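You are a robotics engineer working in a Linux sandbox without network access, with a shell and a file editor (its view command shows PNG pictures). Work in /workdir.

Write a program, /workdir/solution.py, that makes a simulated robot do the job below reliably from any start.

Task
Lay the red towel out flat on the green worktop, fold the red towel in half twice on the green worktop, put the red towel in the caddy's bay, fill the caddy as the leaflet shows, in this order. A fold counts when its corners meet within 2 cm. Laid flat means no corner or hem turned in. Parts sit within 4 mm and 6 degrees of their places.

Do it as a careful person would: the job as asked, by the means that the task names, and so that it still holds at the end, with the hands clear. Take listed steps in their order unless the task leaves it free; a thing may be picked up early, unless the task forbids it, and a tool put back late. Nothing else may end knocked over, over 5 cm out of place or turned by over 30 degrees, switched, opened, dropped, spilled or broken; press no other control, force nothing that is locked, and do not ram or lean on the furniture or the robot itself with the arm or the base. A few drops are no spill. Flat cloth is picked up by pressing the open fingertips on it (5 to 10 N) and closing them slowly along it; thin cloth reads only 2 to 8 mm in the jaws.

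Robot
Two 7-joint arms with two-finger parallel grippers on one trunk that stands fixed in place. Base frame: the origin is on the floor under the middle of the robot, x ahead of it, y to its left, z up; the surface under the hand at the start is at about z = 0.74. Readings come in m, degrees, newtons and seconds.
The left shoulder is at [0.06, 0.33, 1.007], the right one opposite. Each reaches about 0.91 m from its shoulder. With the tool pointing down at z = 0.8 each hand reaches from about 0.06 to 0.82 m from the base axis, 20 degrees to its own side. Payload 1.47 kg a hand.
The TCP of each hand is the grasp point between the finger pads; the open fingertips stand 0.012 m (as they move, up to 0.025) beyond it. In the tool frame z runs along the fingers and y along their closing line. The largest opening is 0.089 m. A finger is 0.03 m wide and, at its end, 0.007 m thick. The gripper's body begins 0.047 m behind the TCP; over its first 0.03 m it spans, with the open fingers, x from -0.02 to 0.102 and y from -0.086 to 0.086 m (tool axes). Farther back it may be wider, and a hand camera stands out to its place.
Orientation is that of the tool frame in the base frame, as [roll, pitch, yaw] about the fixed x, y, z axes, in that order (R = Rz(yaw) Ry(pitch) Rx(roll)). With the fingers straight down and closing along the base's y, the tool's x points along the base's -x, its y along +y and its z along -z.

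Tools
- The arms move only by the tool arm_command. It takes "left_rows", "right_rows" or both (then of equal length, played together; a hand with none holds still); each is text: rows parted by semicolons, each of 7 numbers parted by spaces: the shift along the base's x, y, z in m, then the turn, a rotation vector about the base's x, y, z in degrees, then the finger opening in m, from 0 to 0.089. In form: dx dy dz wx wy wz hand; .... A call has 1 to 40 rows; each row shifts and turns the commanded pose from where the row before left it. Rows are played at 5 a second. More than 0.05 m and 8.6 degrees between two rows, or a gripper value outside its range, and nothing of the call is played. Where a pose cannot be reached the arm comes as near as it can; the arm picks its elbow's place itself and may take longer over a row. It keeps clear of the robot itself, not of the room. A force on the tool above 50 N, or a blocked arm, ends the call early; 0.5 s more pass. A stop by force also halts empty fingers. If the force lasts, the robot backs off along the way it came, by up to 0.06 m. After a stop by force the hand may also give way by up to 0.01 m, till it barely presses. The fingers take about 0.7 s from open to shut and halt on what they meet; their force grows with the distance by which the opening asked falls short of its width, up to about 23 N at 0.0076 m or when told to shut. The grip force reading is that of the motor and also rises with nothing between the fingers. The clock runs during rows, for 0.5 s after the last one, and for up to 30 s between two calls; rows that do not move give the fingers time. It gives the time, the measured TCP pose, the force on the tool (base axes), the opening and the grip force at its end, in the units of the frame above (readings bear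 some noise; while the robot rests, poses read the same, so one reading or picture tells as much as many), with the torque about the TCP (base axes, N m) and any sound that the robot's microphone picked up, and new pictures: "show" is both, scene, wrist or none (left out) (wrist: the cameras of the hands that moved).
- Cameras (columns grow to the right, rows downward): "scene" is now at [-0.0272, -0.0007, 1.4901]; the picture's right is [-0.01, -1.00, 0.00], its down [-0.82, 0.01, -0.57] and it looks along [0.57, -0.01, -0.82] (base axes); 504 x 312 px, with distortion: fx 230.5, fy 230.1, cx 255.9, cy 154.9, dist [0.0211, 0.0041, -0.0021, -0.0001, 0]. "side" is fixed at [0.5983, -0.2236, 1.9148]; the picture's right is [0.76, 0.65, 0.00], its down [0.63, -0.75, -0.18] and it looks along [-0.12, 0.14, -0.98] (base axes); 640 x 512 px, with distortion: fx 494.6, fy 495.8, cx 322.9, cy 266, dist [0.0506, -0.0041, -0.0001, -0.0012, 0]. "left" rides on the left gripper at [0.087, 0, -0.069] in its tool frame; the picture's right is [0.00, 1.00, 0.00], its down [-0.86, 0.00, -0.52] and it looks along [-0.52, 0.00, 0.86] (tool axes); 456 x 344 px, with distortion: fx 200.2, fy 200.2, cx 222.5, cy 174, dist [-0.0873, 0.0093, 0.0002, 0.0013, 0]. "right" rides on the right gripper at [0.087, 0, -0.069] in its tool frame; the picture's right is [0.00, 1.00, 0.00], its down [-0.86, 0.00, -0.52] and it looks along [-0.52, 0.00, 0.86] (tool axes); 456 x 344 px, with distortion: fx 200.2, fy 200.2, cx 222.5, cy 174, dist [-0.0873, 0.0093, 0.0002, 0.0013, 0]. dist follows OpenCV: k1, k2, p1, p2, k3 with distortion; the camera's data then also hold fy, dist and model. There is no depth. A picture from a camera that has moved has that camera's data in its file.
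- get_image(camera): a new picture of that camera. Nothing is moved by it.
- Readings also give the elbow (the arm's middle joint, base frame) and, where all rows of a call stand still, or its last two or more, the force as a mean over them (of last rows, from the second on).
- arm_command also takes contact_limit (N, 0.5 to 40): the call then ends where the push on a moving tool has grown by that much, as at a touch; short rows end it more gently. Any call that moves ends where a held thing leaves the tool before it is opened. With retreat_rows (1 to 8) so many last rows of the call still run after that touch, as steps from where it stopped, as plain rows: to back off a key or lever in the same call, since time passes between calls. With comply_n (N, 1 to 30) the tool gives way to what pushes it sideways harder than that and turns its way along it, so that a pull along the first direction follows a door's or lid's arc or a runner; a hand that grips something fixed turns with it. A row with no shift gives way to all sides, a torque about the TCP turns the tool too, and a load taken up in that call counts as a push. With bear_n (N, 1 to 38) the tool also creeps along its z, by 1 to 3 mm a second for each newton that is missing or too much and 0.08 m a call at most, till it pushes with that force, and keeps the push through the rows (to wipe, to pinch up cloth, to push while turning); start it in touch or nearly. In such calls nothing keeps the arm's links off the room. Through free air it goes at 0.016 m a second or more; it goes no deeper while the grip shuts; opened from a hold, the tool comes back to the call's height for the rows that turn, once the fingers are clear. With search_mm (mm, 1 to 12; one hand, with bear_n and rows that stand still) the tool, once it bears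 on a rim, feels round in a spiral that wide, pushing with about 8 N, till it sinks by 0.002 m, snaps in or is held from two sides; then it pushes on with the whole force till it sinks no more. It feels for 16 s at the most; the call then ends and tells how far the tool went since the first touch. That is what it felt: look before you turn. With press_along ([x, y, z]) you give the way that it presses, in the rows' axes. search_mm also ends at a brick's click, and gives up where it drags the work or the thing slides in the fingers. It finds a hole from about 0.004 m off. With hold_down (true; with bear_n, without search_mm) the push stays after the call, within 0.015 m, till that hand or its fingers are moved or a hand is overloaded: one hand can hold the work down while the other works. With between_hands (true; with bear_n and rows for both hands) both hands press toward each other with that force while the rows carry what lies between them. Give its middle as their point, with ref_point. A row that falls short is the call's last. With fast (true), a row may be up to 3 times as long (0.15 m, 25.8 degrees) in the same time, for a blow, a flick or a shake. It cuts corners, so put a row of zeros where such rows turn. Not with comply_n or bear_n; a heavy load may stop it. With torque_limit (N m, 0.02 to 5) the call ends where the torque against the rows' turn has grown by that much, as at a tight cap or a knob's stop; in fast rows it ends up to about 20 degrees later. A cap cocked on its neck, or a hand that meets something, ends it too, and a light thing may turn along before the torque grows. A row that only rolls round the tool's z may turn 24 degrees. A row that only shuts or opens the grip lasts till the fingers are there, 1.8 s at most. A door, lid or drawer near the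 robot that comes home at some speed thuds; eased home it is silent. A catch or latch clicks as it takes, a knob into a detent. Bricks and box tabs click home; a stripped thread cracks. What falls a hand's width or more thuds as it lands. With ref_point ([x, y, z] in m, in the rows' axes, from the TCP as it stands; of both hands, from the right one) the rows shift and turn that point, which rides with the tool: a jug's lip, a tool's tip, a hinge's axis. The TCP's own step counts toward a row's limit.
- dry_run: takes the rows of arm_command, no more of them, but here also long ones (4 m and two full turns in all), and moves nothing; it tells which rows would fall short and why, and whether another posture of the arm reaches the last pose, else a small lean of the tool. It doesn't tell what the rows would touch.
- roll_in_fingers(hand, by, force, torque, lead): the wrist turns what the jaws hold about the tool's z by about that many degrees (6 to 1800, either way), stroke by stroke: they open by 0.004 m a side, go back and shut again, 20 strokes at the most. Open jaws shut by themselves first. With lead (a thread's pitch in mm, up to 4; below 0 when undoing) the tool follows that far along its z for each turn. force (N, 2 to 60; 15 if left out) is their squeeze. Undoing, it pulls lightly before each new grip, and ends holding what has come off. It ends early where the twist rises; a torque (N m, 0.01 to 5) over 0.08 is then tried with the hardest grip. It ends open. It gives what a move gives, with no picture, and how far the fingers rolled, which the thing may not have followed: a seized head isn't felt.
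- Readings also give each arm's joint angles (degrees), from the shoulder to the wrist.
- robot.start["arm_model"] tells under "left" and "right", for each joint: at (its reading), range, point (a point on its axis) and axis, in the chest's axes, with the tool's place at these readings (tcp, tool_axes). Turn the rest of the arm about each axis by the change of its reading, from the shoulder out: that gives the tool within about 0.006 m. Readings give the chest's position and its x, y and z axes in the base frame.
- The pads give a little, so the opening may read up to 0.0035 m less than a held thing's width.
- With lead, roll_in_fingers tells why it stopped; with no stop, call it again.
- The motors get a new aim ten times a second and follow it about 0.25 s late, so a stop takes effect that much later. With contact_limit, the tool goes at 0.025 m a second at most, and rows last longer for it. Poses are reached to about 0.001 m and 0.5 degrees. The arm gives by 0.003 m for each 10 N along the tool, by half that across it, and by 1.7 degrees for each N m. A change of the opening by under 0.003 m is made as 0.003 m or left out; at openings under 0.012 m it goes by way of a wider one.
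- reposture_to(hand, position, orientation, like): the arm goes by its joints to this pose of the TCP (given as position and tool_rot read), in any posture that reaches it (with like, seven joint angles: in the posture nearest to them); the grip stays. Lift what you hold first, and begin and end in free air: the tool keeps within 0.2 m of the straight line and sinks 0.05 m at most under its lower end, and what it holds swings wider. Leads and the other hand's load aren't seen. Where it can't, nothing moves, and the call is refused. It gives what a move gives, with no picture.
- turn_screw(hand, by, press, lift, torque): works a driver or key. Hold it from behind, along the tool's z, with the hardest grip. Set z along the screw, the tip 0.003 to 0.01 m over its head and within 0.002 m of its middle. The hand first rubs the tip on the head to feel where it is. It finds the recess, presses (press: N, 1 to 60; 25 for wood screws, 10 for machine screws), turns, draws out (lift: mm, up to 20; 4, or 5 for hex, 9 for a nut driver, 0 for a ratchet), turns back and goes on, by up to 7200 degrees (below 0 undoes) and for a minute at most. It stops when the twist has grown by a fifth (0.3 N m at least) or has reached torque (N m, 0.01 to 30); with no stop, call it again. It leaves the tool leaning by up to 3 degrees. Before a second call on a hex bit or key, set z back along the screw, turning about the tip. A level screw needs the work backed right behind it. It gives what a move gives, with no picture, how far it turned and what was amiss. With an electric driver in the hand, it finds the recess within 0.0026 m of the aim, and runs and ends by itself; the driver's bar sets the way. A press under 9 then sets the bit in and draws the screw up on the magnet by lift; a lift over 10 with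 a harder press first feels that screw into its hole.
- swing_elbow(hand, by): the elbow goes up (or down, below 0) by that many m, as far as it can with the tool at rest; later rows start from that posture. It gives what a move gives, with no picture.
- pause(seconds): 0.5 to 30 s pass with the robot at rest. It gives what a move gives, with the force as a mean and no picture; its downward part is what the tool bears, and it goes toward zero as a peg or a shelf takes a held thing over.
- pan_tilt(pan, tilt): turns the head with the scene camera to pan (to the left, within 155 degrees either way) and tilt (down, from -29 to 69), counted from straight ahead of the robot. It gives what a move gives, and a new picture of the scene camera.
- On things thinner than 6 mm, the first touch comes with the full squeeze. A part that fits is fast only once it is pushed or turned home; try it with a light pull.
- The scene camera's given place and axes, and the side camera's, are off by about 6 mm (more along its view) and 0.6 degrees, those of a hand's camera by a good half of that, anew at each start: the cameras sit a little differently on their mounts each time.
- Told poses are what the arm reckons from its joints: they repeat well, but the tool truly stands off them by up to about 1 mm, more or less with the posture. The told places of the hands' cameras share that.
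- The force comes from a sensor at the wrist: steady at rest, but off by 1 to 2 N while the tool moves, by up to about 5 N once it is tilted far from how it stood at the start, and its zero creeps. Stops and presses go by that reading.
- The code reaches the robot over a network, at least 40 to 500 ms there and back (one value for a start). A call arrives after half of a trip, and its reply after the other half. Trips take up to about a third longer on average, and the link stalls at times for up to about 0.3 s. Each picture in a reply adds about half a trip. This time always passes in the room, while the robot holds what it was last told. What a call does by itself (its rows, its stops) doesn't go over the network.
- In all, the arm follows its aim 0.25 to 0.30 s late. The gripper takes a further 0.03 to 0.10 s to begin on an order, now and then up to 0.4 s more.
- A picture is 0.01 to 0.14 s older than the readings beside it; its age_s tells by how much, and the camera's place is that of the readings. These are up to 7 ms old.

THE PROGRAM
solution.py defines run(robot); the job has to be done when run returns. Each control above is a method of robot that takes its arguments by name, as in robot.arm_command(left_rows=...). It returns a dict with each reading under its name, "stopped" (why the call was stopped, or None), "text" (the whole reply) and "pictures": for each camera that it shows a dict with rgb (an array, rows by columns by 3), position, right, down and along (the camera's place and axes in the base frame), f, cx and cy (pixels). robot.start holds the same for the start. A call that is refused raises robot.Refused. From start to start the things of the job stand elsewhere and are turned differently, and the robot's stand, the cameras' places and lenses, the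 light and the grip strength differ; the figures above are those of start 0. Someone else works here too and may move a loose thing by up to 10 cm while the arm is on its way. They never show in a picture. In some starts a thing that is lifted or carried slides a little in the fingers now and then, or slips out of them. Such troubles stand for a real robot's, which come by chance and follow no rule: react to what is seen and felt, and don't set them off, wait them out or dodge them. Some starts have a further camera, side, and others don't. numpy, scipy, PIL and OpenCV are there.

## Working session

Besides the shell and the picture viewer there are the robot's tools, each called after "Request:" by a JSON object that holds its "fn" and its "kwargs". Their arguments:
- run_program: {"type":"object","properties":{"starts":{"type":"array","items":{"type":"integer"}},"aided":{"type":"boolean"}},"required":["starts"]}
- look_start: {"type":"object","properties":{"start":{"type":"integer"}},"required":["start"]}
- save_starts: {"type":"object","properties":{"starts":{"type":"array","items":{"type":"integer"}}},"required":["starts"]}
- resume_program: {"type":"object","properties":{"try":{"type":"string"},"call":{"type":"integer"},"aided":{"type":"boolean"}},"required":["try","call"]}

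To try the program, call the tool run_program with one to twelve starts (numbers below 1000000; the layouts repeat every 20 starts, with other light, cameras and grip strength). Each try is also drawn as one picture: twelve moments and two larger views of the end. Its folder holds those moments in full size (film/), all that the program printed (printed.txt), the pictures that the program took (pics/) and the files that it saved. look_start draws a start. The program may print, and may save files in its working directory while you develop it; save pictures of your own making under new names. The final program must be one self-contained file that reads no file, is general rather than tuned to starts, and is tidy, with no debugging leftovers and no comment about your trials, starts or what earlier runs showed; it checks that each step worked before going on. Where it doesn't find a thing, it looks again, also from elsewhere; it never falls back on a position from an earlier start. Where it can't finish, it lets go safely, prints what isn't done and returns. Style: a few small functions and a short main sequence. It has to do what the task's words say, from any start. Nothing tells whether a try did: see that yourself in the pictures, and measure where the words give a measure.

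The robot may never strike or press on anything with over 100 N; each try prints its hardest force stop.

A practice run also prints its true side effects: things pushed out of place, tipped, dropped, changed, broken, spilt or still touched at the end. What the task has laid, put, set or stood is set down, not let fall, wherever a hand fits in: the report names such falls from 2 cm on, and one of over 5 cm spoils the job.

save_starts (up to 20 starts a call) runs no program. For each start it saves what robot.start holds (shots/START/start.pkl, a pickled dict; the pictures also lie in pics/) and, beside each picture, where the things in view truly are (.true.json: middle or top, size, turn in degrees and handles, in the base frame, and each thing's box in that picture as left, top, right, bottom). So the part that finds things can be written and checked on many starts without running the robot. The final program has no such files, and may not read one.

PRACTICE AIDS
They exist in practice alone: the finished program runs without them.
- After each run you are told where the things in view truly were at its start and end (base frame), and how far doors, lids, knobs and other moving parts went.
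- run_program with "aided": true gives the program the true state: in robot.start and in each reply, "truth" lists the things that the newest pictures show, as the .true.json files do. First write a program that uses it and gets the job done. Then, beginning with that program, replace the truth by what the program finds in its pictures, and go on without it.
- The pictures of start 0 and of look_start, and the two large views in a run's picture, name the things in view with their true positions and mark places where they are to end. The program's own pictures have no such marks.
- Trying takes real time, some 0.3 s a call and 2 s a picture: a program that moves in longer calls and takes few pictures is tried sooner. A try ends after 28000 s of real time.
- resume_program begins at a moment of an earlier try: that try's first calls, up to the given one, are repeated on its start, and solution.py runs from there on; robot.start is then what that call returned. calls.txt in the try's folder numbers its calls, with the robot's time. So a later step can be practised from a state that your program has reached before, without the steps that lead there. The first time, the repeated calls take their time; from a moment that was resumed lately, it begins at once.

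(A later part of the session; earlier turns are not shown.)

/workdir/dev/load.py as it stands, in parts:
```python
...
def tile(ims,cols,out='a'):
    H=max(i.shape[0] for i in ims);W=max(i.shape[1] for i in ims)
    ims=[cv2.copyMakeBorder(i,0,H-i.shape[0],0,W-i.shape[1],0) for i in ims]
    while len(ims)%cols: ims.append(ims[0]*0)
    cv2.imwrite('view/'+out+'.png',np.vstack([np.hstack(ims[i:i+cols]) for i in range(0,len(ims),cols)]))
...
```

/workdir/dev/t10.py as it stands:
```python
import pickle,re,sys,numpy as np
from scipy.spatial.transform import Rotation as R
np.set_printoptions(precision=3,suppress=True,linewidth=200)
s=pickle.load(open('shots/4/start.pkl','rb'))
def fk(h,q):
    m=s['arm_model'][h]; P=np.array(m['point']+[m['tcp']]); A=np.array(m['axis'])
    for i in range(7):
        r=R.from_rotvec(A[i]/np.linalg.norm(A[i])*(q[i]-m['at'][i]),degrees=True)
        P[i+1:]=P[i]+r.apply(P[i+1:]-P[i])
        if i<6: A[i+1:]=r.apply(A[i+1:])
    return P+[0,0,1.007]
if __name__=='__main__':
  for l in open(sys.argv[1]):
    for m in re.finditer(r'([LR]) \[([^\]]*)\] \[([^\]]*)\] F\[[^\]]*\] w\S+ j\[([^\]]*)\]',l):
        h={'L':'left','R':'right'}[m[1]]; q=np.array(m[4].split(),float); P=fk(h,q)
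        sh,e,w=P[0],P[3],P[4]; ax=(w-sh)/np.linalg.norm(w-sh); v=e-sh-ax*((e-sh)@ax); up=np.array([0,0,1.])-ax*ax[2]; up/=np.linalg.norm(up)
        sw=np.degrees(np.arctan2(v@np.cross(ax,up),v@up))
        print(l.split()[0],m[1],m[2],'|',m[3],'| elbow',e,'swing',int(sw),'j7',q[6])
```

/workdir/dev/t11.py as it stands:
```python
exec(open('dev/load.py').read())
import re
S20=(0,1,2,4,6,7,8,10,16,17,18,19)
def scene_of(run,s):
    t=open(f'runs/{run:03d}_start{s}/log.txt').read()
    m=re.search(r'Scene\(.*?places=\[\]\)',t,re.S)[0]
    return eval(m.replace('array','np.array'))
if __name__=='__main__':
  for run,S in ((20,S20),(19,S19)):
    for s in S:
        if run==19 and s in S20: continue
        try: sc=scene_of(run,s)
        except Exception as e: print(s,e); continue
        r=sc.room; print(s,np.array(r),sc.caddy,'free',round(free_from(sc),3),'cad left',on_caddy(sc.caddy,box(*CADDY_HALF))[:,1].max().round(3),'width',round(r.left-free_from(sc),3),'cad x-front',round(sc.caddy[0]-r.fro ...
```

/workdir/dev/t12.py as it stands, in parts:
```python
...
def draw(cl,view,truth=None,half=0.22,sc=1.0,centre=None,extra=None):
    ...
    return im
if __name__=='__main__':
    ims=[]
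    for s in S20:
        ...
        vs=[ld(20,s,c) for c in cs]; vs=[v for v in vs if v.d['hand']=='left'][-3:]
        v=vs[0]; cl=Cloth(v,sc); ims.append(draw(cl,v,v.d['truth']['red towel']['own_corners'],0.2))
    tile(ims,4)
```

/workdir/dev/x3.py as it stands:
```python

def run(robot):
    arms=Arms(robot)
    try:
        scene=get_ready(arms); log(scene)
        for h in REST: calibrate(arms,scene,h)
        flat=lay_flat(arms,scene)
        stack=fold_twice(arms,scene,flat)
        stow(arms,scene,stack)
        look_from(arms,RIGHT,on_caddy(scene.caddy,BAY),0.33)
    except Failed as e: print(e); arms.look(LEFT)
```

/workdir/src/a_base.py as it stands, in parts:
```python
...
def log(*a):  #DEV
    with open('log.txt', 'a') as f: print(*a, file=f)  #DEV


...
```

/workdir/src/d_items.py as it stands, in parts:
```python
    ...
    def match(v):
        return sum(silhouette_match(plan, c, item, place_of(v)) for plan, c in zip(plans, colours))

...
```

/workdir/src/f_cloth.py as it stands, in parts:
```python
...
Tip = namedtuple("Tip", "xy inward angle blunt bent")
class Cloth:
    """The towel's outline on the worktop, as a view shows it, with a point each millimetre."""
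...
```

Request:
{"fn": "run_program", "kwargs": {"starts": [0,1,2,3,4,5,7,8,9,11,12,18], "aided": true}}

```text
start 0: the program ran to its end; ended at 403 s after 147 calls; force stops 2, the hardest at 61 N; side effects: none; picture: runs/021_start0/film.png
truly, at the start (base frame, m): red towel middle [0.486, 0.391, 0.755], its own corners [[0.424, 0.437, 0.741], [0.395, 0.29, 0.742], [0.565, 0.272, 0.741], [0.647, 0.469, 0.741]], 37% lying open; green worktop top [0.56, 0.0, 0.74], turned 90.0 degrees; caddy's bay top [0.453, -0.216, 0.746], turned -96.0 degrees; barbecue caddy middle [0.45, -0.25, 0.757], turned -96.0 degrees; ketchup bottle middle [0.454, -0.467, 0.818], turned -83.0 degrees; mustard bottle middle [0.458, -0.546, 0.818], turned -80.0 degrees; salt pot middle [0.379, -0.552, 0.781], turned 153.0 degrees; pepper pot middle [0.361, -0.473, 0.781], turned -17.0 degrees; leaflet middle [0.729, -0.312, 0.873], turned -90.0 degrees
truly, at the end (base frame, m): red towel middle [0.494, 0.176, 0.742], its own corners [[0.646, 0.089, 0.744], [0.363, 0.06, 0.747], [0.353, 0.065, 0.743], [0.647, 0.09, 0.741]], 50% lying open; green worktop top [0.56, 0.0, 0.74], turned 90.0 degrees; caddy's bay top [0.453, -0.216, 0.746], turned -96.0 degrees; barbecue caddy middle [0.45, -0.25, 0.757], turned -96.0 degrees; ketchup bottle middle [0.454, -0.467, 0.818], turned -83.0 degrees; mustard bottle middle [0.458, -0.546, 0.818], turned -80.0 degrees; salt pot middle [0.379, -0.552, 0.781], turned 153.0 degrees; pepper pot middle [0.361, -0.473, 0.781], turned -17.0 degrees
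the fold line could not be pinched

start 1: the program ran to its end; ended at 161 s after 59 calls; force stops 0; side effects: cd towel is still touched; picture: runs/021_start1/film.png
truly, at the start (base frame, m): red towel middle [0.628, 0.329, 0.759], its own corners [[0.579, 0.387, 0.741], [0.555, 0.257, 0.746], [0.681, 0.203, 0.741], [0.742, 0.36, 0.741]], 29% lying open; green worktop top [0.66, -0.05, 0.74], turned 90.0 degrees; caddy's bay top [0.537, -0.288, 0.746], turned -91.0 degrees; barbecue caddy middle [0.537, -0.322, 0.757], turned -91.0 degrees; ketchup bottle middle [0.461, -0.665, 0.818], turned 3.0 degrees; mustard bottle middle [0.409, -0.532, 0.818], turned -59.0 degrees; salt pot middle [0.645, -0.568, 0.781], turned 0.0 degrees; pepper pot middle [0.558, -0.551, 0.781], turned 126.0 degrees
truly, at the end (base frame, m): red towel middle [0.74, 0.079, 0.752], its own corners [[0.781, 0.307, 0.741], [0.638, 0.131, 0.74], [0.759, -0.007, 0.741], [0.732, -0.042, 0.741]], 33% lying open; green worktop top [0.66, -0.05, 0.74], turned 90.0 degrees; caddy's bay top [0.537, -0.288, 0.746], turned -91.0 degrees; barbecue caddy middle [0.537, -0.322, 0.757], turned -91.0 degrees; ketchup bottle middle [0.461, -0.665, 0.818], turned 3.0 degrees; mustard bottle middle [0.409, -0.532, 0.818], turned -59.0 degrees; salt pot middle [0.645, -0.568, 0.781], turned 0.0 degrees; pepper pot middle [0.558, -0.551, 0.781], turned 126.0 degrees
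the towel lies out of reach

start 2: the program ran to its end; ended at 346 s after 121 calls; force stops 0; side effects: none; picture: runs/021_start2/film.png
truly, at the start (base frame, m): red towel middle [0.57, 0.378, 0.758], its own corners [[0.543, 0.437, 0.741], [0.489, 0.319, 0.745], [0.586, 0.237, 0.741], [0.718, 0.403, 0.741]], 32% lying open; green worktop top [0.61, 0.0, 0.74], turned 90.0 degrees; caddy's bay top [0.507, -0.226, 0.746], turned -87.0 degrees; barbecue caddy middle [0.509, -0.26, 0.757], turned -87.0 degrees; ketchup bottle middle [0.487, -0.582, 0.818], turned -137.0 degrees; mustard bottle middle [0.615, -0.574, 0.818], turned 15.0 degrees; salt pot middle [0.402, -0.536, 0.781], turned 69.0 degrees; pepper pot middle [0.527, -0.498, 0.781], turned -164.0 degrees; leaflet middle [0.773, -0.336, 0.873], turned -90.0 degrees
truly, at the end (base frame, m): red towel middle [0.449, -0.056, 0.759], its own corners [[0.479, -0.124, 0.756], [0.606, -0.159, 0.753], [0.412, 0.108, 0.741], [0.432, 0.094, 0.747]], 26% lying open; green worktop top [0.61, 0.0, 0.74], turned 90.0 degrees; caddy's bay top [0.507, -0.226, 0.746], turned -87.0 degrees; barbecue caddy middle [0.509, -0.26, 0.757], turned -87.0 degrees; ketchup bottle middle [0.487, -0.582, 0.818], turned -137.0 degrees; mustard bottle middle [0.615, -0.574, 0.818], turned 15.0 degrees; salt pot middle [0.402, -0.536, 0.781], turned 69.0 degrees; pepper pot middle [0.527, -0.498, 0.781], turned -164.0 degrees; leaflet middle [0.773, -0.336, 0.873], turned -90.0 degrees

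start 3: the program ran to its end; ended at 336 s after 114 calls; force stops 0; side effects: none; picture: runs/021_start3/film.png
truly, at the start (base frame, m): red towel middle [0.557, 0.456, 0.757], its own corners [[0.528, 0.535, 0.741], [0.451, 0.417, 0.741], [0.555, 0.313, 0.741], [0.725, 0.423, 0.741]], 34% lying open; green worktop top [0.56, 0.0, 0.74], turned 90.0 degrees; caddy's bay top [0.465, -0.241, 0.746], turned -87.0 degrees; barbecue caddy middle [0.466, -0.275, 0.757], turned -87.0 degrees; ketchup bottle middle [0.433, -0.594, 0.818], turned 78.0 degrees; mustard bottle middle [0.336, -0.513, 0.818], turned -176.0 degrees; salt pot middle [0.457, -0.489, 0.781], turned -4.0 degrees; pepper pot middle [0.558, -0.584, 0.781], turned 102.0 degrees; leaflet middle [0.729, -0.355, 0.873], turned -89.0 degrees
truly, at the end (base frame, m): red towel middle [0.315, -0.188, 0.757], its own corners [[0.404, -0.155, 0.747], [0.373, -0.121, 0.756], [0.384, -0.131, 0.741], [0.367, -0.153, 0.778]], 18% lying open; green worktop top [0.56, 0.0, 0.74], turned 90.0 degrees; caddy's bay top [0.465, -0.241, 0.746], turned -87.0 degrees; barbecue caddy middle [0.466, -0.275, 0.757], turned -87.0 degrees; ketchup bottle middle [0.433, -0.594, 0.818], turned 78.0 degrees; mustard bottle middle [0.336, -0.513, 0.818], turned -176.0 degrees; salt pot middle [0.457, -0.489, 0.781], turned -4.0 degrees; pepper pot middle [0.558, -0.584, 0.781], turned 102.0 degrees; leaflet middle [0.729, -0.355, 0.873], turned -89.0 degrees

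start 4: the program ran to its end; ended at 149 s after 52 calls; force stops 1, the hardest at 50 N; side effects: cd towel is still touched; picture: runs/021_start4/film.png
truly, at the start (base frame, m): red towel middle [0.388, 0.388, 0.757], its own corners [[0.362, 0.458, 0.741], [0.262, 0.346, 0.741], [0.398, 0.252, 0.741], [0.566, 0.396, 0.741]], 37% lying open; green worktop top [0.46, 0.0, 0.74], turned 90.0 degrees; caddy's bay top [0.352, -0.199, 0.746], turned -82.0 degrees; barbecue caddy middle [0.357, -0.233, 0.757], turned -82.0 degrees; ketchup bottle middle [0.325, -0.621, 0.818], turned 20.0 degrees; mustard bottle middle [0.445, -0.474, 0.818], turned 52.0 degrees; salt pot middle [0.445, -0.58, 0.781], turned 120.0 degrees; pepper pot middle [0.325, -0.516, 0.781], turned -9.0 degrees; leaflet middle [0.634, -0.34, 0.873], turned -90.0 degrees
truly, at the end (base frame, m): red towel middle [0.594, 0.213, 0.756], its own corners [[0.441, 0.09, 0.742], [0.668, 0.049, 0.75], [0.477, 0.338, 0.743], [0.636, 0.365, 0.76]], 45% lying open; green worktop top [0.46, 0.0, 0.74], turned 90.0 degrees; caddy's bay top [0.352, -0.199, 0.746], turned -82.0 degrees; barbecue caddy middle [0.357, -0.233, 0.757], turned -82.0 degrees; ketchup bottle middle [0.325, -0.621, 0.818], turned 20.0 degrees; mustard bottle middle [0.445, -0.474, 0.818], turned 52.0 degrees; salt pot middle [0.445, -0.58, 0.781], turned 120.0 degrees; pepper pot middle [0.325, -0.516, 0.781], turned -9.0 degrees; leaflet middle [0.634, -0.34, 0.873], turned -90.0 degrees
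the towel slipped

start 5: the program ran to its end; ended at 118 s after 44 calls; force stops 0; side effects: cd towel is still touched; picture: runs/021_start5/film.png
truly, at the start (base frame, m): red towel middle [0.605, 0.319, 0.757], its own corners [[0.588, 0.396, 0.741], [0.486, 0.282, 0.742], [0.6, 0.181, 0.741], [0.759, 0.323, 0.741]], 33% lying open; green worktop top [0.61, -0.05, 0.74], turned 90.0 degrees; caddy's bay top [0.512, -0.293, 0.746], turned -91.0 degrees; barbecue caddy middle [0.511, -0.327, 0.757], turned -91.0 degrees; ketchup bottle middle [0.63, -0.543, 0.818], turned -96.0 degrees; mustard bottle middle [0.473, -0.615, 0.818], turned 59.0 degrees; salt pot middle [0.565, -0.631, 0.781], turned 80.0 degrees; pepper pot middle [0.539, -0.517, 0.781], turned 92.0 degrees; leaflet middle [0.784, -0.39, 0.873], turned -90.0 degrees
truly, at the end (base frame, m): red towel middle [0.338, 0.293, 0.821], its own corners [[0.381, 0.28, 0.822], [0.373, 0.307, 1.017], [0.273, 0.437, 0.681], [0.319, 0.266, 0.596]], 19% lying open; green worktop top [0.61, -0.05, 0.74], turned 90.0 degrees; caddy's bay top [0.512, -0.293, 0.746], turned -91.0 degrees; barbecue caddy middle [0.511, -0.327, 0.757], turned -91.0 degrees; ketchup bottle middle [0.63, -0.543, 0.818], turned -96.0 degrees; mustard bottle middle [0.473, -0.615, 0.818], turned 59.0 degrees; salt pot middle [0.565, -0.631, 0.781], turned 80.0 degrees; pepper pot middle [0.539, -0.517, 0.781], turned 92.0 degrees
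the towel slipped

start 7: the program ran to its end; ended at 127 s after 47 calls; force stops 0; side effects: cd towel is still touched; picture: runs/021_start7/film.png
truly, at the start (base frame, m): red towel middle [0.484, 0.405, 0.76], its own corners [[0.425, 0.471, 0.741], [0.392, 0.336, 0.752], [0.519, 0.285, 0.741], [0.594, 0.481, 0.741]], 29% lying open; green worktop top [0.46, 0.05, 0.74], turned 90.0 degrees; caddy's bay top [0.34, -0.209, 0.746], turned -91.0 degrees; barbecue caddy middle [0.339, -0.243, 0.757], turned -91.0 degrees; ketchup bottle middle [0.371, -0.457, 0.818], turned 166.0 degrees; mustard bottle middle [0.236, -0.434, 0.818], turned 91.0 degrees; salt pot middle [0.444, -0.472, 0.781], turned 55.0 degrees; pepper pot middle [0.329, -0.525, 0.781], turned 179.0 degrees; leaflet middle [0.608, -0.285, 0.873], turned -89.0 degrees
truly, at the end (base frame, m): red towel middle [0.479, 0.384, 0.752], its own corners [[0.525, 0.239, 0.741], [0.455, 0.234, 0.756], [0.399, 0.558, 0.742], [0.389, 0.414, 0.741]], 35% lying open; green worktop top [0.46, 0.05, 0.74], turned 90.0 degrees; caddy's bay top [0.34, -0.209, 0.746], turned -91.0 degrees; barbecue caddy middle [0.339, -0.243, 0.757], turned -91.0 degrees; ketchup bottle middle [0.371, -0.457, 0.818], turned 166.0 degrees; mustard bottle middle [0.236, -0.434, 0.818], turned 91.0 degrees; salt pot middle [0.444, -0.472, 0.781], turned 55.0 degrees; pepper pot middle [0.329, -0.525, 0.781], turned 179.0 degrees
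the towel lies out of reach

start 8: the program ran to its end; ended at 182 s after 78 calls; force stops 0; side effects: none; picture: runs/021_start8/film.png
truly, at the start (base frame, m): red towel middle [0.552, 0.279, 0.759], its own corners [[0.498, 0.333, 0.741], [0.463, 0.2, 0.741], [0.589, 0.159, 0.741], [0.71, 0.315, 0.741]], 30% lying open; green worktop top [0.61, -0.1, 0.74], turned 90.0 degrees; caddy's bay top [0.525, -0.334, 0.746], turned -180.0 degrees; barbecue caddy middle [0.491, -0.335, 0.757], turned -180.0 degrees; ketchup bottle middle [0.471, -0.525, 0.818], turned -9.0 degrees; mustard bottle middle [0.595, -0.568, 0.818], turned 14.0 degrees; salt pot middle [0.638, -0.655, 0.781], turned 160.0 degrees; pepper pot middle [0.428, -0.629, 0.781], turned 45.0 degrees
truly, at the end (base frame, m): red towel middle [0.612, 0.092, 0.747], its own corners [[0.513, 0.31, 0.741], [0.683, 0.265, 0.742], [0.72, -0.112, 0.757], [0.529, -0.103, 0.741]], 66% lying open; green worktop top [0.61, -0.1, 0.74], turned 90.0 degrees; caddy's bay top [0.525, -0.334, 0.746], turned -180.0 degrees; barbecue caddy middle [0.491, -0.335, 0.757], turned -180.0 degrees; ketchup bottle middle [0.471, -0.525, 0.818], turned -9.0 degrees; mustard bottle middle [0.595, -0.568, 0.818], turned 14.0 degrees; salt pot middle [0.638, -0.655, 0.781], turned 160.0 degrees; pepper pot middle [0.428, -0.629, 0.781], turned 45.0 degrees; leaflet middle [0.783, -0.49, 0.873], turned -90.0 degrees
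no corner of the towel could be pinched

start 9: the program ran to its end; ended at 53 s after 20 calls; force stops 0; side effects: cd towel is still touched; picture: runs/021_start9/film.png
truly, at the start (base frame, m): red towel middle [0.417, 0.257, 0.759], its own corners [[0.351, 0.308, 0.741], [0.337, 0.15, 0.741], [0.509, 0.174, 0.741], [0.535, 0.375, 0.741]], 32% lying open; green worktop top [0.46, -0.1, 0.74], turned 90.0 degrees; caddy's bay top [0.345, -0.265, 0.746], turned -87.0 degrees; barbecue caddy middle [0.347, -0.299, 0.757], turned -87.0 degrees; ketchup bottle middle [0.308, -0.537, 0.818], turned 100.0 degrees; mustard bottle middle [0.375, -0.609, 0.818], turned 76.0 degrees; salt pot middle [0.482, -0.538, 0.781], turned 148.0 degrees; pepper pot middle [0.326, -0.692, 0.781], turned 61.0 degrees
truly, at the end (base frame, m): red towel middle [0.45, 0.144, 0.826], its own corners [[0.501, 0.175, 0.794], [0.442, 0.231, 0.984], [0.35, 0.057, 0.741], [0.475, -0.018, 0.741]], 25% lying open; green worktop top [0.46, -0.1, 0.74], turned 90.0 degrees; caddy's bay top [0.345, -0.265, 0.746], turned -87.0 degrees; barbecue caddy middle [0.347, -0.299, 0.757], turned -87.0 degrees; ketchup bottle middle [0.308, -0.537, 0.818], turned 100.0 degrees; mustard bottle middle [0.375, -0.609, 0.818], turned 76.0 degrees; salt pot middle [0.482, -0.538, 0.781], turned 148.0 degrees; pepper pot middle [0.326, -0.692, 0.781], turned 61.0 degrees; leaflet middle [0.634, -0.44, 0.873], turned -90.0 degrees
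the towel slipped

start 11: the program ran to its end; ended at 201 s after 76 calls; force stops 0; side effects: cd towel is still touched; picture: runs/021_start11/film.png
truly, at the start (base frame, m): red towel middle [0.485, 0.474, 0.756], its own corners [[0.452, 0.539, 0.741], [0.383, 0.419, 0.745], [0.487, 0.331, 0.741], [0.667, 0.466, 0.741]], 36% lying open; green worktop top [0.51, 0.0, 0.74], turned 90.0 degrees; caddy's bay top [0.401, -0.184, 0.746], turned -95.0 degrees; barbecue caddy middle [0.398, -0.218, 0.757], turned -95.0 degrees; ketchup bottle middle [0.387, -0.423, 0.818], turned -17.0 degrees; mustard bottle middle [0.404, -0.585, 0.818], turned -141.0 degrees; salt pot middle [0.503, -0.452, 0.781], turned -97.0 degrees; pepper pot middle [0.494, -0.591, 0.781], turned -114.0 degrees; leaflet middle [0.684, -0.34, 0.873], turned -90.0 degrees
truly, at the end (base frame, m): red towel middle [0.719, 0.196, 0.929], its own corners [[0.731, 0.018, 1.005], [0.728, 0.072, 0.833], [0.694, 0.41, 1.021], [0.741, 0.315, 0.779]], 19% lying open; green worktop top [0.51, 0.0, 0.74], turned 90.0 degrees; caddy's bay top [0.401, -0.184, 0.746], turned -95.0 degrees; barbecue caddy middle [0.398, -0.218, 0.757], turned -95.0 degrees; ketchup bottle middle [0.387, -0.423, 0.818], turned -17.0 degrees; mustard bottle middle [0.404, -0.585, 0.818], turned -141.0 degrees; salt pot middle [0.503, -0.452, 0.781], turned -97.0 degrees; pepper pot middle [0.494, -0.591, 0.781], turned -114.0 degrees; leaflet middle [0.684, -0.34, 0.873], turned -90.0 degrees
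the towel slipped

start 12: the program ran to its end; ended at 182 s after 72 calls; force stops 0; side effects: cd towel is still touched; picture: runs/021_start12/film.png
truly, at the start (base frame, m): red towel middle [0.523, 0.395, 0.756], its own corners [[0.462, 0.449, 0.741], [0.446, 0.302, 0.741], [0.613, 0.292, 0.741], [0.666, 0.489, 0.741]], 34% lying open; green worktop top [0.56, 0.05, 0.74], turned 90.0 degrees; caddy's bay top [0.456, -0.18, 0.746], turned -93.0 degrees; barbecue caddy middle [0.454, -0.214, 0.757], turned -93.0 degrees; ketchup bottle middle [0.444, -0.554, 0.818], turned -80.0 degrees; mustard bottle middle [0.433, -0.45, 0.818], turned 172.0 degrees; salt pot middle [0.536, -0.424, 0.781], turned -120.0 degrees; pepper pot middle [0.327, -0.501, 0.781], turned -82.0 degrees; leaflet middle [0.73, -0.274, 0.873], turned -90.0 degrees
truly, at the end (base frame, m): red towel middle [0.694, 0.408, 0.848], its own corners [[0.687, 0.428, 0.965], [0.689, 0.475, 0.791], [0.655, 0.268, 0.749], [0.592, 0.397, 0.741]], 18% lying open; green worktop top [0.56, 0.05, 0.74], turned 90.0 degrees; caddy's bay top [0.456, -0.18, 0.746], turned -93.0 degrees; barbecue caddy middle [0.454, -0.214, 0.757], turned -93.0 degrees; ketchup bottle middle [0.444, -0.554, 0.818], turned -80.0 degrees; mustard bottle middle [0.433, -0.45, 0.818], turned 172.0 degrees; salt pot middle [0.536, -0.424, 0.781], turned -120.0 degrees; pepper pot middle [0.327, -0.501, 0.781], turned -82.0 degrees; leaflet middle [0.73, -0.274, 0.873], turned -90.0 degrees
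the towel slipped

start 18: the program ran to its end; ended at 204 s after 80 calls; force stops 0; side effects: cd towel is still touched; picture: runs/021_start18/film.png
truly, at the start (base frame, m): red towel middle [0.547, 0.271, 0.758], its own corners [[0.525, 0.339, 0.741], [0.443, 0.228, 0.743], [0.547, 0.119, 0.741], [0.706, 0.265, 0.741]], 32% lying open; green worktop top [0.56, -0.1, 0.74], turned 90.0 degrees; caddy's bay top [0.508, -0.367, 0.746], turned 177.0 degrees; barbecue caddy middle [0.474, -0.365, 0.757], turned 177.0 degrees; ketchup bottle middle [0.533, -0.56, 0.818], turned -79.0 degrees; mustard bottle middle [0.473, -0.696, 0.818], turned 105.0 degrees; salt pot middle [0.468, -0.564, 0.781], turned 99.0 degrees; pepper pot middle [0.36, -0.676, 0.781], turned 166.0 degrees; leaflet middle [0.734, -0.44, 0.873], turned -90.0 degrees
truly, at the end (base frame, m): red towel middle [0.637, 0.082, 0.745], its own corners [[0.493, -0.062, 0.741], [0.699, -0.116, 0.742], [0.494, 0.202, 0.744], [0.676, 0.288, 0.741]], 52% lying open; green worktop top [0.56, -0.1, 0.74], turned 90.0 degrees; caddy's bay top [0.508, -0.367, 0.746], turned 177.0 degrees; barbecue caddy middle [0.474, -0.365, 0.757], turned 177.0 degrees; ketchup bottle middle [0.533, -0.56, 0.818], turned -79.0 degrees; mustard bottle middle [0.473, -0.696, 0.818], turned 105.0 degrees; salt pot middle [0.468, -0.564, 0.781], turned 99.0 degrees; pepper pot middle [0.36, -0.676, 0.781], turned 166.0 degrees
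no corner of the towel could be pinched
```

```bash
cd /workdir
cat > dev/lg.sh <<'E'
sed -E 's/ j\[[^]]*\]//g; s/ F\[[^]]*\]//g; s/np.float64//g; s/array//g; s/([0-9]\.[0-9]{3})[0-9]+/\1/g; s/ +/ /g; s/\[ /[/g; s/ \]/]/g; s/0\./\./g; s/ \([0-9.]*\)//; s/t=([0-9]*)\.[0-9]*/t\1/; s/stopped in row/STOP/; s/Tip.xy=//; s/, /,/g' "$@" | cut -c1-${W:-150}
E
for s in 9 5 7 4; do echo "== $s"; sh dev/lg.sh runs/021_start$s/log.txt | tail -n 9; done
```

```text
== 9
#13 look left [[351,308,741],[337,150,741],[509,174,741],[535,375,741]] .32
corner left ([.34 ,.155]),inward=(63.230),angle=(9.074),blunt=(.002),bent=(.000))
#14 t38 L [.356 .187 .84] [139 0 0] w.049 
#15 t39 L [.356 .188 .768] [139 0 0] w.049 
#16 t42 L [.373 .206 .766] [139 0 0] w.003 
#17 t45 L [.499 .163 1.247] [70 0 0] w.002 
#18 t48 L [.446 -.085 1.259] [0 11 -12] w.002 
#19 t52 L [.451 .227 1.024] [0 0 0] w.002 STOP 14 (left hand): the arm was blocked (forearm on something outside); the commanded pose is now t
#20 look left [[515,166,797],[442,231,984],[350,57,741],[475,-18,741]] .25
== 5
#37 t10 R [.493 .032 .823] [-72 0 0] w.055 
#38 t104 R [.41 .032 .975] [0 20 0] w.088 
#39 look right [[561,231,745],[707,344,741],[468,26,741],[705,-100,741]] .61
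corner right ([.471,.026]),inward=(16.387),angle=(8.050),blunt=(.002),bent=(.000))
#40 t108 R [.507 .037 .841] [-74 0 0] w.05 
#41 t11 R [.507 .037 .769] [-74 0 0] w.05 
#42 t113 R [.532 .045 .766] [-74 0 0] w.002 
#43 t117 L [.363 .302 1.06] [-45 0 0] w.002 R [.363 -.035 1.055] [45 0 0] w.0 STOP 20 (right hand): the held thing left the tool; the commanded pose i
#44 look left [[401,315,823],[373,307,1017],[251,381,681],[346,233,636]] .18
== 7
#40 t108 L [.353 .201 .769] [101 0 0] w.049 
#41 t111 L [.379 .205 .766] [101 0 0] w.005 
#42 t114 L [.499 .277 1.248] [51 0 0] w.002 
#43 t117 L [.448 .027 1.26] [0 4 -3] w.002 
#44 t122 L [.45 .547 .791] [0 0 0] w.002 
#45 t126 R [.364 .127 .974] [0 20 0] w.088 
#46 look right [[525,239,741],[455,234,756],[399,558,742],[389,414,741]] .35
span .329
#47 look left [[525,239,741],[455,234,756],[399,558,742],[389,414,741]] .35
== 4
span .378
corner right ([.387,.134]),inward=(79.493),angle=(122.511),blunt=(.002),bent=(.000))
#46 t135 R [.395 .17 .84] [-11 0 0] w.049 
#47 t137 R [.394 .171 .77] [-10 0 0] w.049 
#48 t139 R [.4 .196 .767] [-11 0 1] w.002 
#49 t143 L [.33 .368 1.06] [0 0 0] w.002 R [.33 .056 1.056] [0 0 0] w.002 
#50 t144 swing left [-.143 .116 .234] [-.153 .055 .25] None
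#51 t148 L [.641 .367 .806] [0 0 0] w.002 R [.642 .056 .803] [0 1 1] w.002 STOP 16 (left hand): the force on the tool passed its limit at 50 N (the re
#52 look left [[441,90,742],[668,50,750],[477,338,743],[635,366,760]] .45
```

```bash
cd /workdir && sed -i 's/s\/0\\.\/\\.\/g; /s\/([^0-9])0\\.\/\\1.\/g; /' dev/lg.sh && cat dev/lg.sh && for s in 0 1 2 3 4 5 7 8 9 11 12 18; do echo "== $s: $(grep -E '^span|^flat' runs/021_start$s/log.txt | sed -E 's/(\.[0-9]{3})[0-9]+/\1/g; s/np.float64//g' | tr '\n' ' ' | cut -c1-200)"; grep -E "stopped|clear of|out of reach" runs/021_start$s/log.txt | sed -E 's/ F\[[^]]*\]//g; s/ +/ /g' | cut -c1-290; done; grep "#19" runs/021_start9/log.txt | cut -c1-140; python3 dev/t10.py runs/021_start9/log.txt | tail -4
```

```text
sed -E 's/ j\[[^]]*\]//g; s/ F\[[^]]*\]//g; s/np.float64//g; s/array//g; s/([0-9]\.[0-9]{3})[0-9]+/\1/g; s/ +/ /g; s/\[ /[/g; s/ \]/]/g; s/([^0-9])0\./\1./g; s/ \([0-9.]*\)//; s/t=([0-9]*)\.[0-9]*/t\1/; s/stopped in row/STOP/; s/Tip.xy=//; s/, /,/g' "$@" | cut -c1-${W:-150}
== 0: span 0.405 span 0.418 span 0.426 flat [0.021 0.038] 0.884 [(93, (2.2)), (98, (2.3)), (106, (1.1)), (111, (2.9))] 
#117 t=318.5 (5.3) R [0.358 0.146 1.12 ] [157 2 4] w0.0537 j[ 42 16 20 74 -5 87 -96] right hand out of reach, approached as far as the arm can: row 22 (row 22: the arm would meet the other arm; short by 0.021 m and 
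#124 t=342.7 (1.4) R [0.36 0.288 0.886] [185 1 3] w0.0304 j[ 51 49 23 62 -18 70 -113] right hand out of reach, approached as far as the arm can: row 2 (row 2: the arm would meet the other arm; short by 0.036 m and 2.
#125 t=346.2 (3.5) L [0.488 0.235 1.025] [ 2 12 0] w0.0695 j[ 3 -16 10 127 0 58 14] left hand out of reach, approached as far as the arm can: row 9 (row 9: the arm would meet the other arm; short by 0.019 m and 2.0
#128 t=358.2 (3.8) R [0.386 0.247 0.894] [109 1 2] w0.0856 j[ 56 41 8 71 -6 66 -45] stopped in row 14 (right hand): the force on the tool passed its limit at 61 N (the readings are from after th
#130 t=360.7 (1.3) L [0.504 0.256 0.835] [98 -1 3] w0.0744 j[115 -44 -98 126 -54 63 147] R [0.382 0.25 0.893] [107 1 1] w0.0752 j[ 56 41 7 71 -6 66 -43] stopped in row 2 (right hand): the arm was blocked; the commanded pose is now the measured one
#136 t=377.3 (2.2) L [0.501 0.244 0.82 ] [104 -5 10] w0.0752 j[ 126 -49 -101 120 -58 74 158] R [0.393 0.244 0.883] [68 5 1] w0.0744 j[61 40 0 75 -4 61 -5] stopped in row 7 (left hand): the force on the tool passed its limit at 51 N (the readings are from after the 
#142 t=392.4 (2.7) L [0.498 0.245 0.815] [99 -5 12] w0.0748 j[125 -59 -96 120 -67 84 159] R [0.408 0.224 0.873] [26 6 0] w0.0752 j[65 39 -8 78 -1 60 33] stopped in row 9 (right hand): the arm was blocked (hand on the other arm); the commanded pose is now the meas
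#143 t=394.4 (2.0) L [0.5 0.249 0.807] [100 -4 12] w0.0537 j[125 -59 -97 120 -68 82 159] R [0.409 0.224 0.864] [26 5 -1] w0.0537 j[64 41 -7 77 0 60 33] stopped in row 5 (left hand): the arm was blocked; the commanded pose is now the measured one
== 1: span 0.424 span 0.451 
== 2: span 0.434 span 0.419 span 0.420 flat [0.392 0.242] 0.380 [(95, (3.9)), (117, (2.1)), (95, (3.4)), (105, (0.5)), (123, (1.0)), (100, (0.3))] 
#84 t=234.7 (5.9) R [0.39 0.236 1.12 ] [170 8 15] w0.0524 j[ 37 28 34 65 -17 75 -102] right hand out of reach, approached as far as the arm can: row 26 (row 26: the arm would meet the other arm; short by 0.019 m and 
#116 t=331.0 (2.2) R [0.5 0.059 0.936] [-88 1 -39] w0.0032 j[ 49 67 22 22 -46 123 136] right hand out of reach, approached as far as the arm can: row 7 (row 7: the arm is stretched; short by 0.007 m and 1.0 degrees)
== 3: span 0.385 span 0.434 span 0.389 flat [0.011 0.012] 0.937 [(93, (2.0)), (101, (4.6)), (74, (5.3)), (141, (0.8)), (134, (2.3))] 
#107 t=320.2 (2.4) R [0.492 0.055 0.937] [-91 -1 -39] w0.008 j[ 51 66 8 24 -33 122 138] right hand out of reach, approached as far as the arm can: row 7 (row 7: the arm is stretched; short by 0.006 m and 1.0 degrees)
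#108 t=326.1 (5.9) R [ 0.315 -0.205 0.959] [ 1 49 2] w0.0075 j[ 80 -89 -28 181 -76 80 85] right hand out of reach, approached as far as the arm can: row 20 (row 20: joint 4 at its end (1 is at the shoulder); short by 0.0
#109 t=327.8 (1.7) R [ 0.318 -0.212 0.959] [ 1 49 2] w0.0195 j[ 78 -91 -29 182 -78 80 82] right hand out of reach, approached as far as the arm can: row 4 (row 4: joint 4 at its end (1 is at the shoulder); short by 0.002
== 4: span 0.402 span 0.426 span 0.378 
#51 t=148.7 (3.9) L [0.641 0.367 0.806] [0 0 0] w0.0029 j[ 12 34 -19 100 14 48 -13] R [0.642 0.056 0.803] [0 1 1] w0.0024 j[ 13 65 43 56 -41 71 50] stopped in row 16 (left hand): the force on the tool passed its limit at 50 N (the readings are from after the
== 5: span 0.448 
#43 t=117.5 (4.4) L [0.363 0.302 1.06 ] [-45 0 0] w0.0025 j[-30 -39 25 132 15 85 -56] R [ 0.363 -0.035 1.055] [45 0 0] w0.0 j[ -8 -16 46 114 12 78 -11] stopped in row 20 (right hand): the held thing left the tool; the commanded pose is now the measured one
== 7: span 0.422 span 0.405 span 0.329 
== 8: span 0.429 span 0.459 
== 9: 
#19 t=52.7 (4.1) L [0.451 0.227 1.024] [0 0 0] w0.0027 j[-84 42 119 120 -36 84 46] stopped in row 14 (left hand): the arm was blocked (forearm on something outside); the commanded pose is now t
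== 11: span 0.411 span 0.396 span 0.365 
== 12: span 0.423 span 0.441 
#71 t=181.6 (2.8) L [0.699 0.425 1.042] [44 5 1] w0.0024 j[ 0 33 -14 61 8 81 32] R [0.696 0.068 1.044] [-44 21 14] w0.0 j[ 13 44 35 56 -28 61 87] stopped in row 11 (right hand): the held thing left the tool; the commanded pose is now the measured one
== 18: span 0.399 span 0.433 span 0.386 
#19 t=52.7 (4.1) L [0.451 0.227 1.024] [0 0 0] F[-0.2, -0.4, -0.3] w0.0027 j[-84  42 119 120 -36  84  46] stopped in row 14 (left hand): the
#16 L 0.373 0.206 0.766 | 139   0   0 | elbow [0.063 0.199 1.274] swing 22 j7 127.0
#17 L 0.499 0.163 1.247 | 70  0  0 | elbow [0.19  0.329 1.275] swing -29 j7 103.0
#18 L  0.446 -0.085  1.259 |   0  11 -12 | elbow [0.206 0.254 1.255] swing -42 j7 61.0
#19 L 0.451 0.227 1.024 | 0 0 0 | elbow [0.124 0.501 1.242] swing -48 j7 46.0
```

```bash
cd /workdir && cat > dev/pv.py <<'E'
# pv.py run cols scale hx hy key[@n] starts : plan views of the look that precedes a log line starting with key
exec(open('dev/t12.py').read().split("if __name__=='__main__':\n    ims")[0])
run,cols,sc,hx,hy=int(sys.argv[1]),int(sys.argv[2]),float(sys.argv[3]),float(sys.argv[4]),float(sys.argv[5]); ims=[]
for spec in sys.argv[6:]:
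    key,ss=spec.split(':'); key,_,nth=key.partition('@')
    for s in ss.split(','):
        scn=scene_of(run,s); hits=[]; last=None
        for l in open(f'runs/{run:03d}_start{s}/log.txt'):
            m=re.match(r'#(\d+) look',l)
            if m: last=int(m[1])
            if l.startswith(key) and last: hits.append((last,l))
        if key[0].isdigit(): hits=[(int(k),'') for k in key.split('+')]
        if nth: hits=[hits[int(n)] for n in nth.split('+') if -len(hits)<=int(n)<len(hits)]
        for c,l in hits:
            v=ld(run,s,c); cl=Cloth(v,scn); t=v.d['truth'].get('red towel',{})
            mid=(cl.edge.min(0)+cl.edge.max(0))/2
            im=draw(cl,v,t.get('own_corners'),(hx,hy),sc,mid)
            cv2.putText(im,f'{s}:{c} '+re.sub(r'(\.\d{3})\d+',r'\1',l.strip())[:14],(3,14),0,0.45,(0,255,255),1); ims.append(im)
tile(ims,cols)
E
python3 dev/pv.py 21 4 0.8 0.13 0.28 span:0,2,3,7,11,12,1
```

```text
(no output)
```

View /workdir/view/a.png

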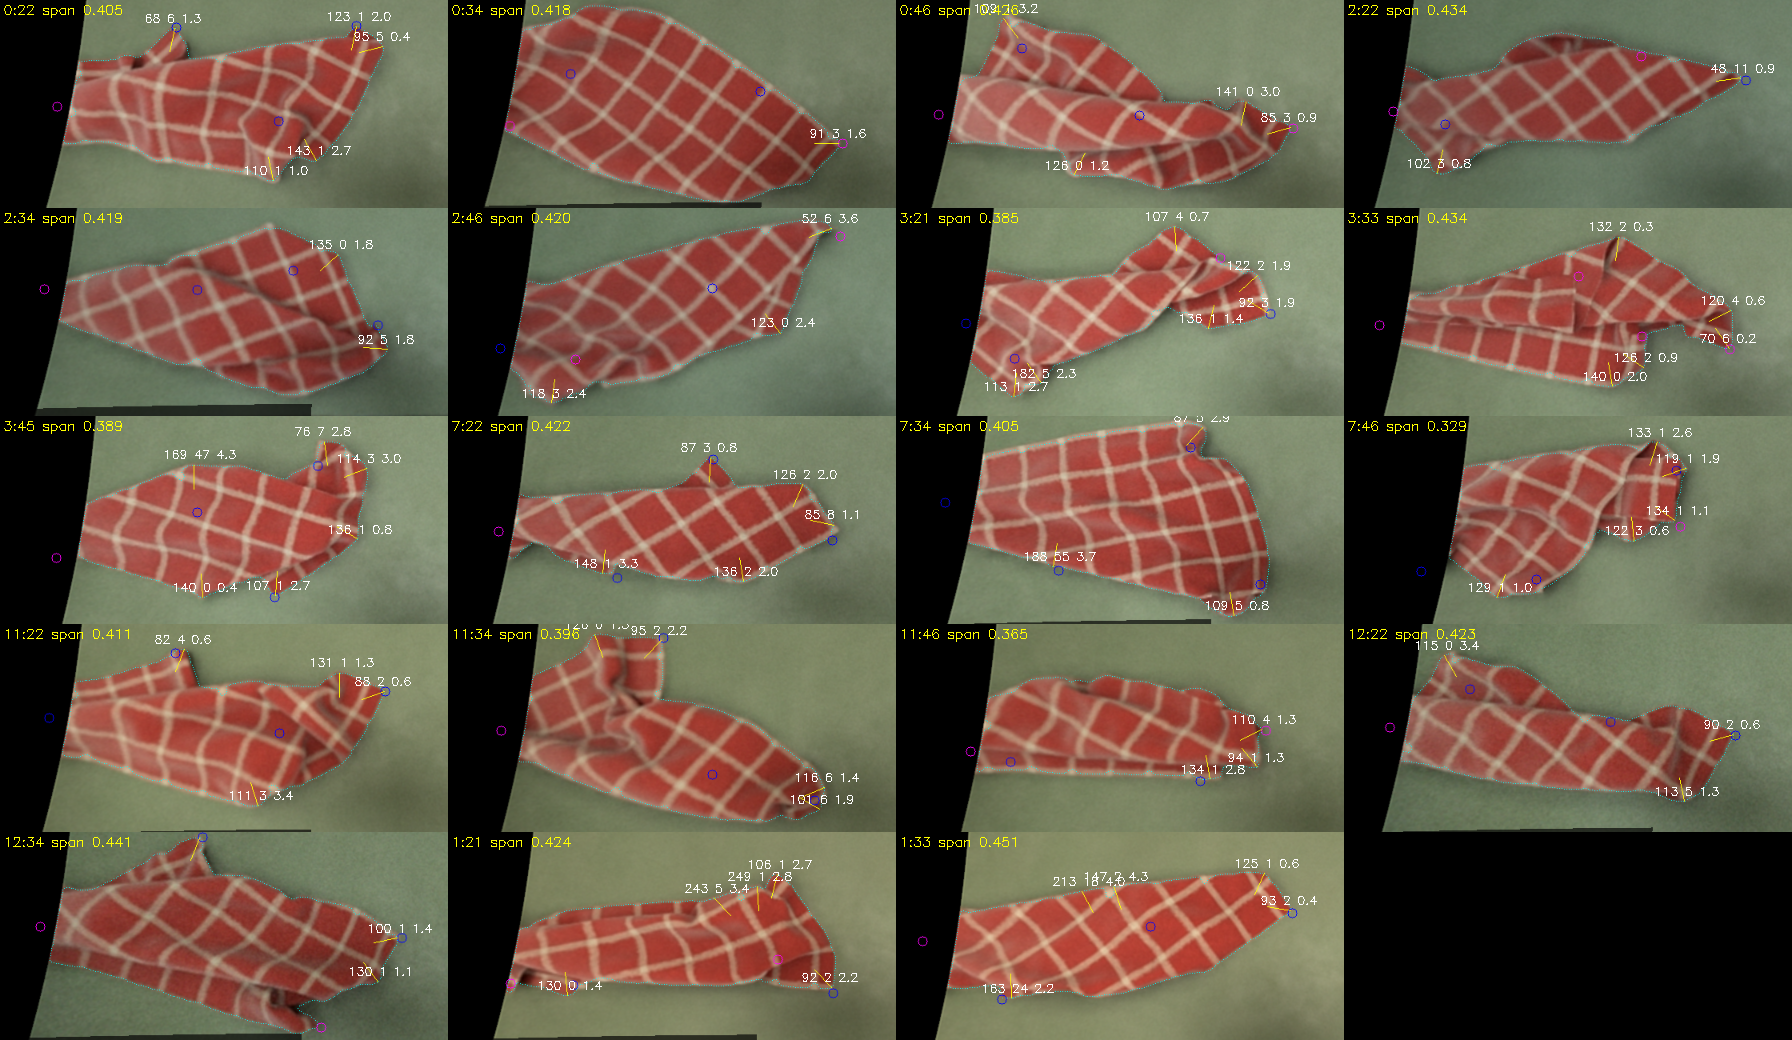

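```bash
cd /workdir && cat > dev/t15.py <<'E'
import re,sys
run=int(sys.argv[1])
for s in sys.argv[2].split(','):
    L=open(f'runs/{run:03d}_start{s}/log.txt').read().split('\n'); out=[]
    for i,l in enumerate(L):
        if l.startswith('corner'):
            h=l.split()[1][0].upper(); a=re.search(r'angle=(?:np.float64\()?([\d.]+)',l)[1]; ws=[]
            for m in L[i+1:i+12]:
                if m.startswith('corner'): break
                w=re.search(h+r' \[[^\]]*\] \[[^\]]*\] F\[[^\]]*\] w([\d.]+)',m)
                if w and float(w[1])<0.02: ws.append(f'{float(w[1])*1000:.1f}')
            out.append(f"{h}{L[i+1].split()[0]}({float(a):.0f}°) "+'/'.join(ws[:3]))
    print(s,' | '.join(out))
E
python3 dev/t15.py 21 0,1,2,3,4,5,7,8,11,12,18; grep "#51" runs/021_start4/log.txt | cut -c1-330; tail -n 3 runs/021_start11/log.txt | cut -c1-250;  python3 dev/pv.py 21 4 0.8 0.2 0.28 corner@-1:1,5,12,11 corner@-3+-2+-1:8,18 flat:0,3
```

```text
0 L#15(97°) 2.4/2.4/2.4 | L#27(95°) 4.0/3.5/3.5 | L#39(91°) 2.4/2.4/2.4 | R#47(85°) 4.8/3.3/3.3 | R#58(89°) 2.0/2.0 | R#66(88°) 2.0/2.0 | R#74(90°) 3.5/2.0/2.0 | L#84(79°) 2.0/2.0 | L#92(86°) 2.0/2.0 | L#100(89°) 2.4 | R#105(94°) 3.5/4.0/3.5
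1 L#14(99°) 3.5/1.6/1.6 | L#26(92°) 2.7/2.4/2.4 | R#34(93°) 11.1/11.1/11.1 | R#44(135°) 4.9/3.2/3.2 | L#54(86°) 4.1
2 L#15(89°) 5.1/2.4/2.4 | L#27(48°) 4.1/3.2/3.2 | L#39(92°) 4.9/4.3/4.3 | R#47(52°) 9.2/3.2/3.2 | R#57(92°) 2.4/2.4/2.4 | L#67(115°) 2.7 | R#72(73°) 5.9/5.7/2.7
3 L#14(100°) 3.2/2.0/2.0 | L#26(92°) 2.7/2.5/2.5 | L#38(70°) 8.0/4.5/4.5 | R#46(114°) 3.5/3.2/3.2 | R#56(91°) 2.7/3.5/3.2 | L#66(136°) 3.2 | R#71(92°) 3.2/2.5/2.5
4 L#14(93°) 2.4/2.4/2.4 | L#26(89°) 2.4/2.4/2.4 | L#38(70°) 4.5/2.9/2.9 | R#46(123°) 2.4/2.4/2.4
5 L#14(89°) 4.7/2.5/2.5 | R#22(98°) 2.9/2.9/2.9 | R#32(90°) 0.0/0.0 | R#40(80°) 2.2/0.0
7 L#15(97°) 2.7/2.7/2.3 | L#27(85°) 3.9/2.3/2.3 | L#39(109°) 5.1/2.3/2.3
8 L#14(93°) 3.5/3.5/3.5 | L#26(89°) 2.3/2.3/2.3 | R#34(99°) 2.7/2.7/2.7 | R#44(92°) 2.3/2.0/2.0 | L#54(90°) 2.0/2.0 | L#62(90°) 2.0/2.0 | L#70(93°) 2.0/2.0
11 L#15(94°) 3.5/3.2/3.2 | L#27(89°) 4.6/3.5/3.5 | L#39(102°) 5.3/2.4/2.4 | R#47(111°) 6.6/6.3/6.3 | R#57(98°) 3.8/3.2/3.2 | L#67(91°) 2.1 | R#72(92°) 2.1/2.1
12 L#15(96°) 2.8/2.8/2.8 | L#27(90°) 2.8/2.8/2.8 | R#35(100°) 3.2/2.8/2.8 | R#45(91°) 2.0/2.0 | R#53(88°) 2.4/2.4/2.4 | L#63(109°) 4.4 | R#68(98°) 3.2/0.0
18 L#14(89°) 2.2/2.2/2.2 | L#26(89°) 3.7/3.3/3.3 | L#38(82°) 6.7/3.0/3.0 | R#46(115°) 2.2/2.2/2.2 | R#56(89°) 1.9/1.9 | R#64(91°) 1.9/1.9 | R#72(92°) 1.9/1.9
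#51 t=148.7 (3.9) L [0.641 0.367 0.806] [0 0 0] F[-1.0, 0.3, -0.2] w0.0029 j[ 12  34 -19 100  14  48 -13] R [0.642 0.056 0.803] [0 1 1] F[0.1, -1.0, 0.3] w0.0024 j[ 13  65  43  56 -41  71  50] stopped in row 16 (left hand): the force on the tool passed its limit at 50 N (the readings are from after the
#74 t=197.2 (2.5) R [0.563 0.106 0.766] [-60   0   0] F[-2.1, -0.9, 7.2] w0.0021 j[ 20  58  32  71 -31  60 116] 
#75 t=200.5 (3.3) L [0.711 0.395 1.056] [45  5  1] F[-0.4, -0.3, -0.2] w0.0007 j[-2 37 -8 52  5 87 37] R [0.708 0.03  1.055] [-45  21  12] F[-0.3, 0.0, -0.5] w0.0021 j[  9  43  38  57 -30  64  86] 
#76 look left [[732, 18, 1005], [738, 74, 834], [695, 410, 1020], [752, 314, 782]] 0.2
```

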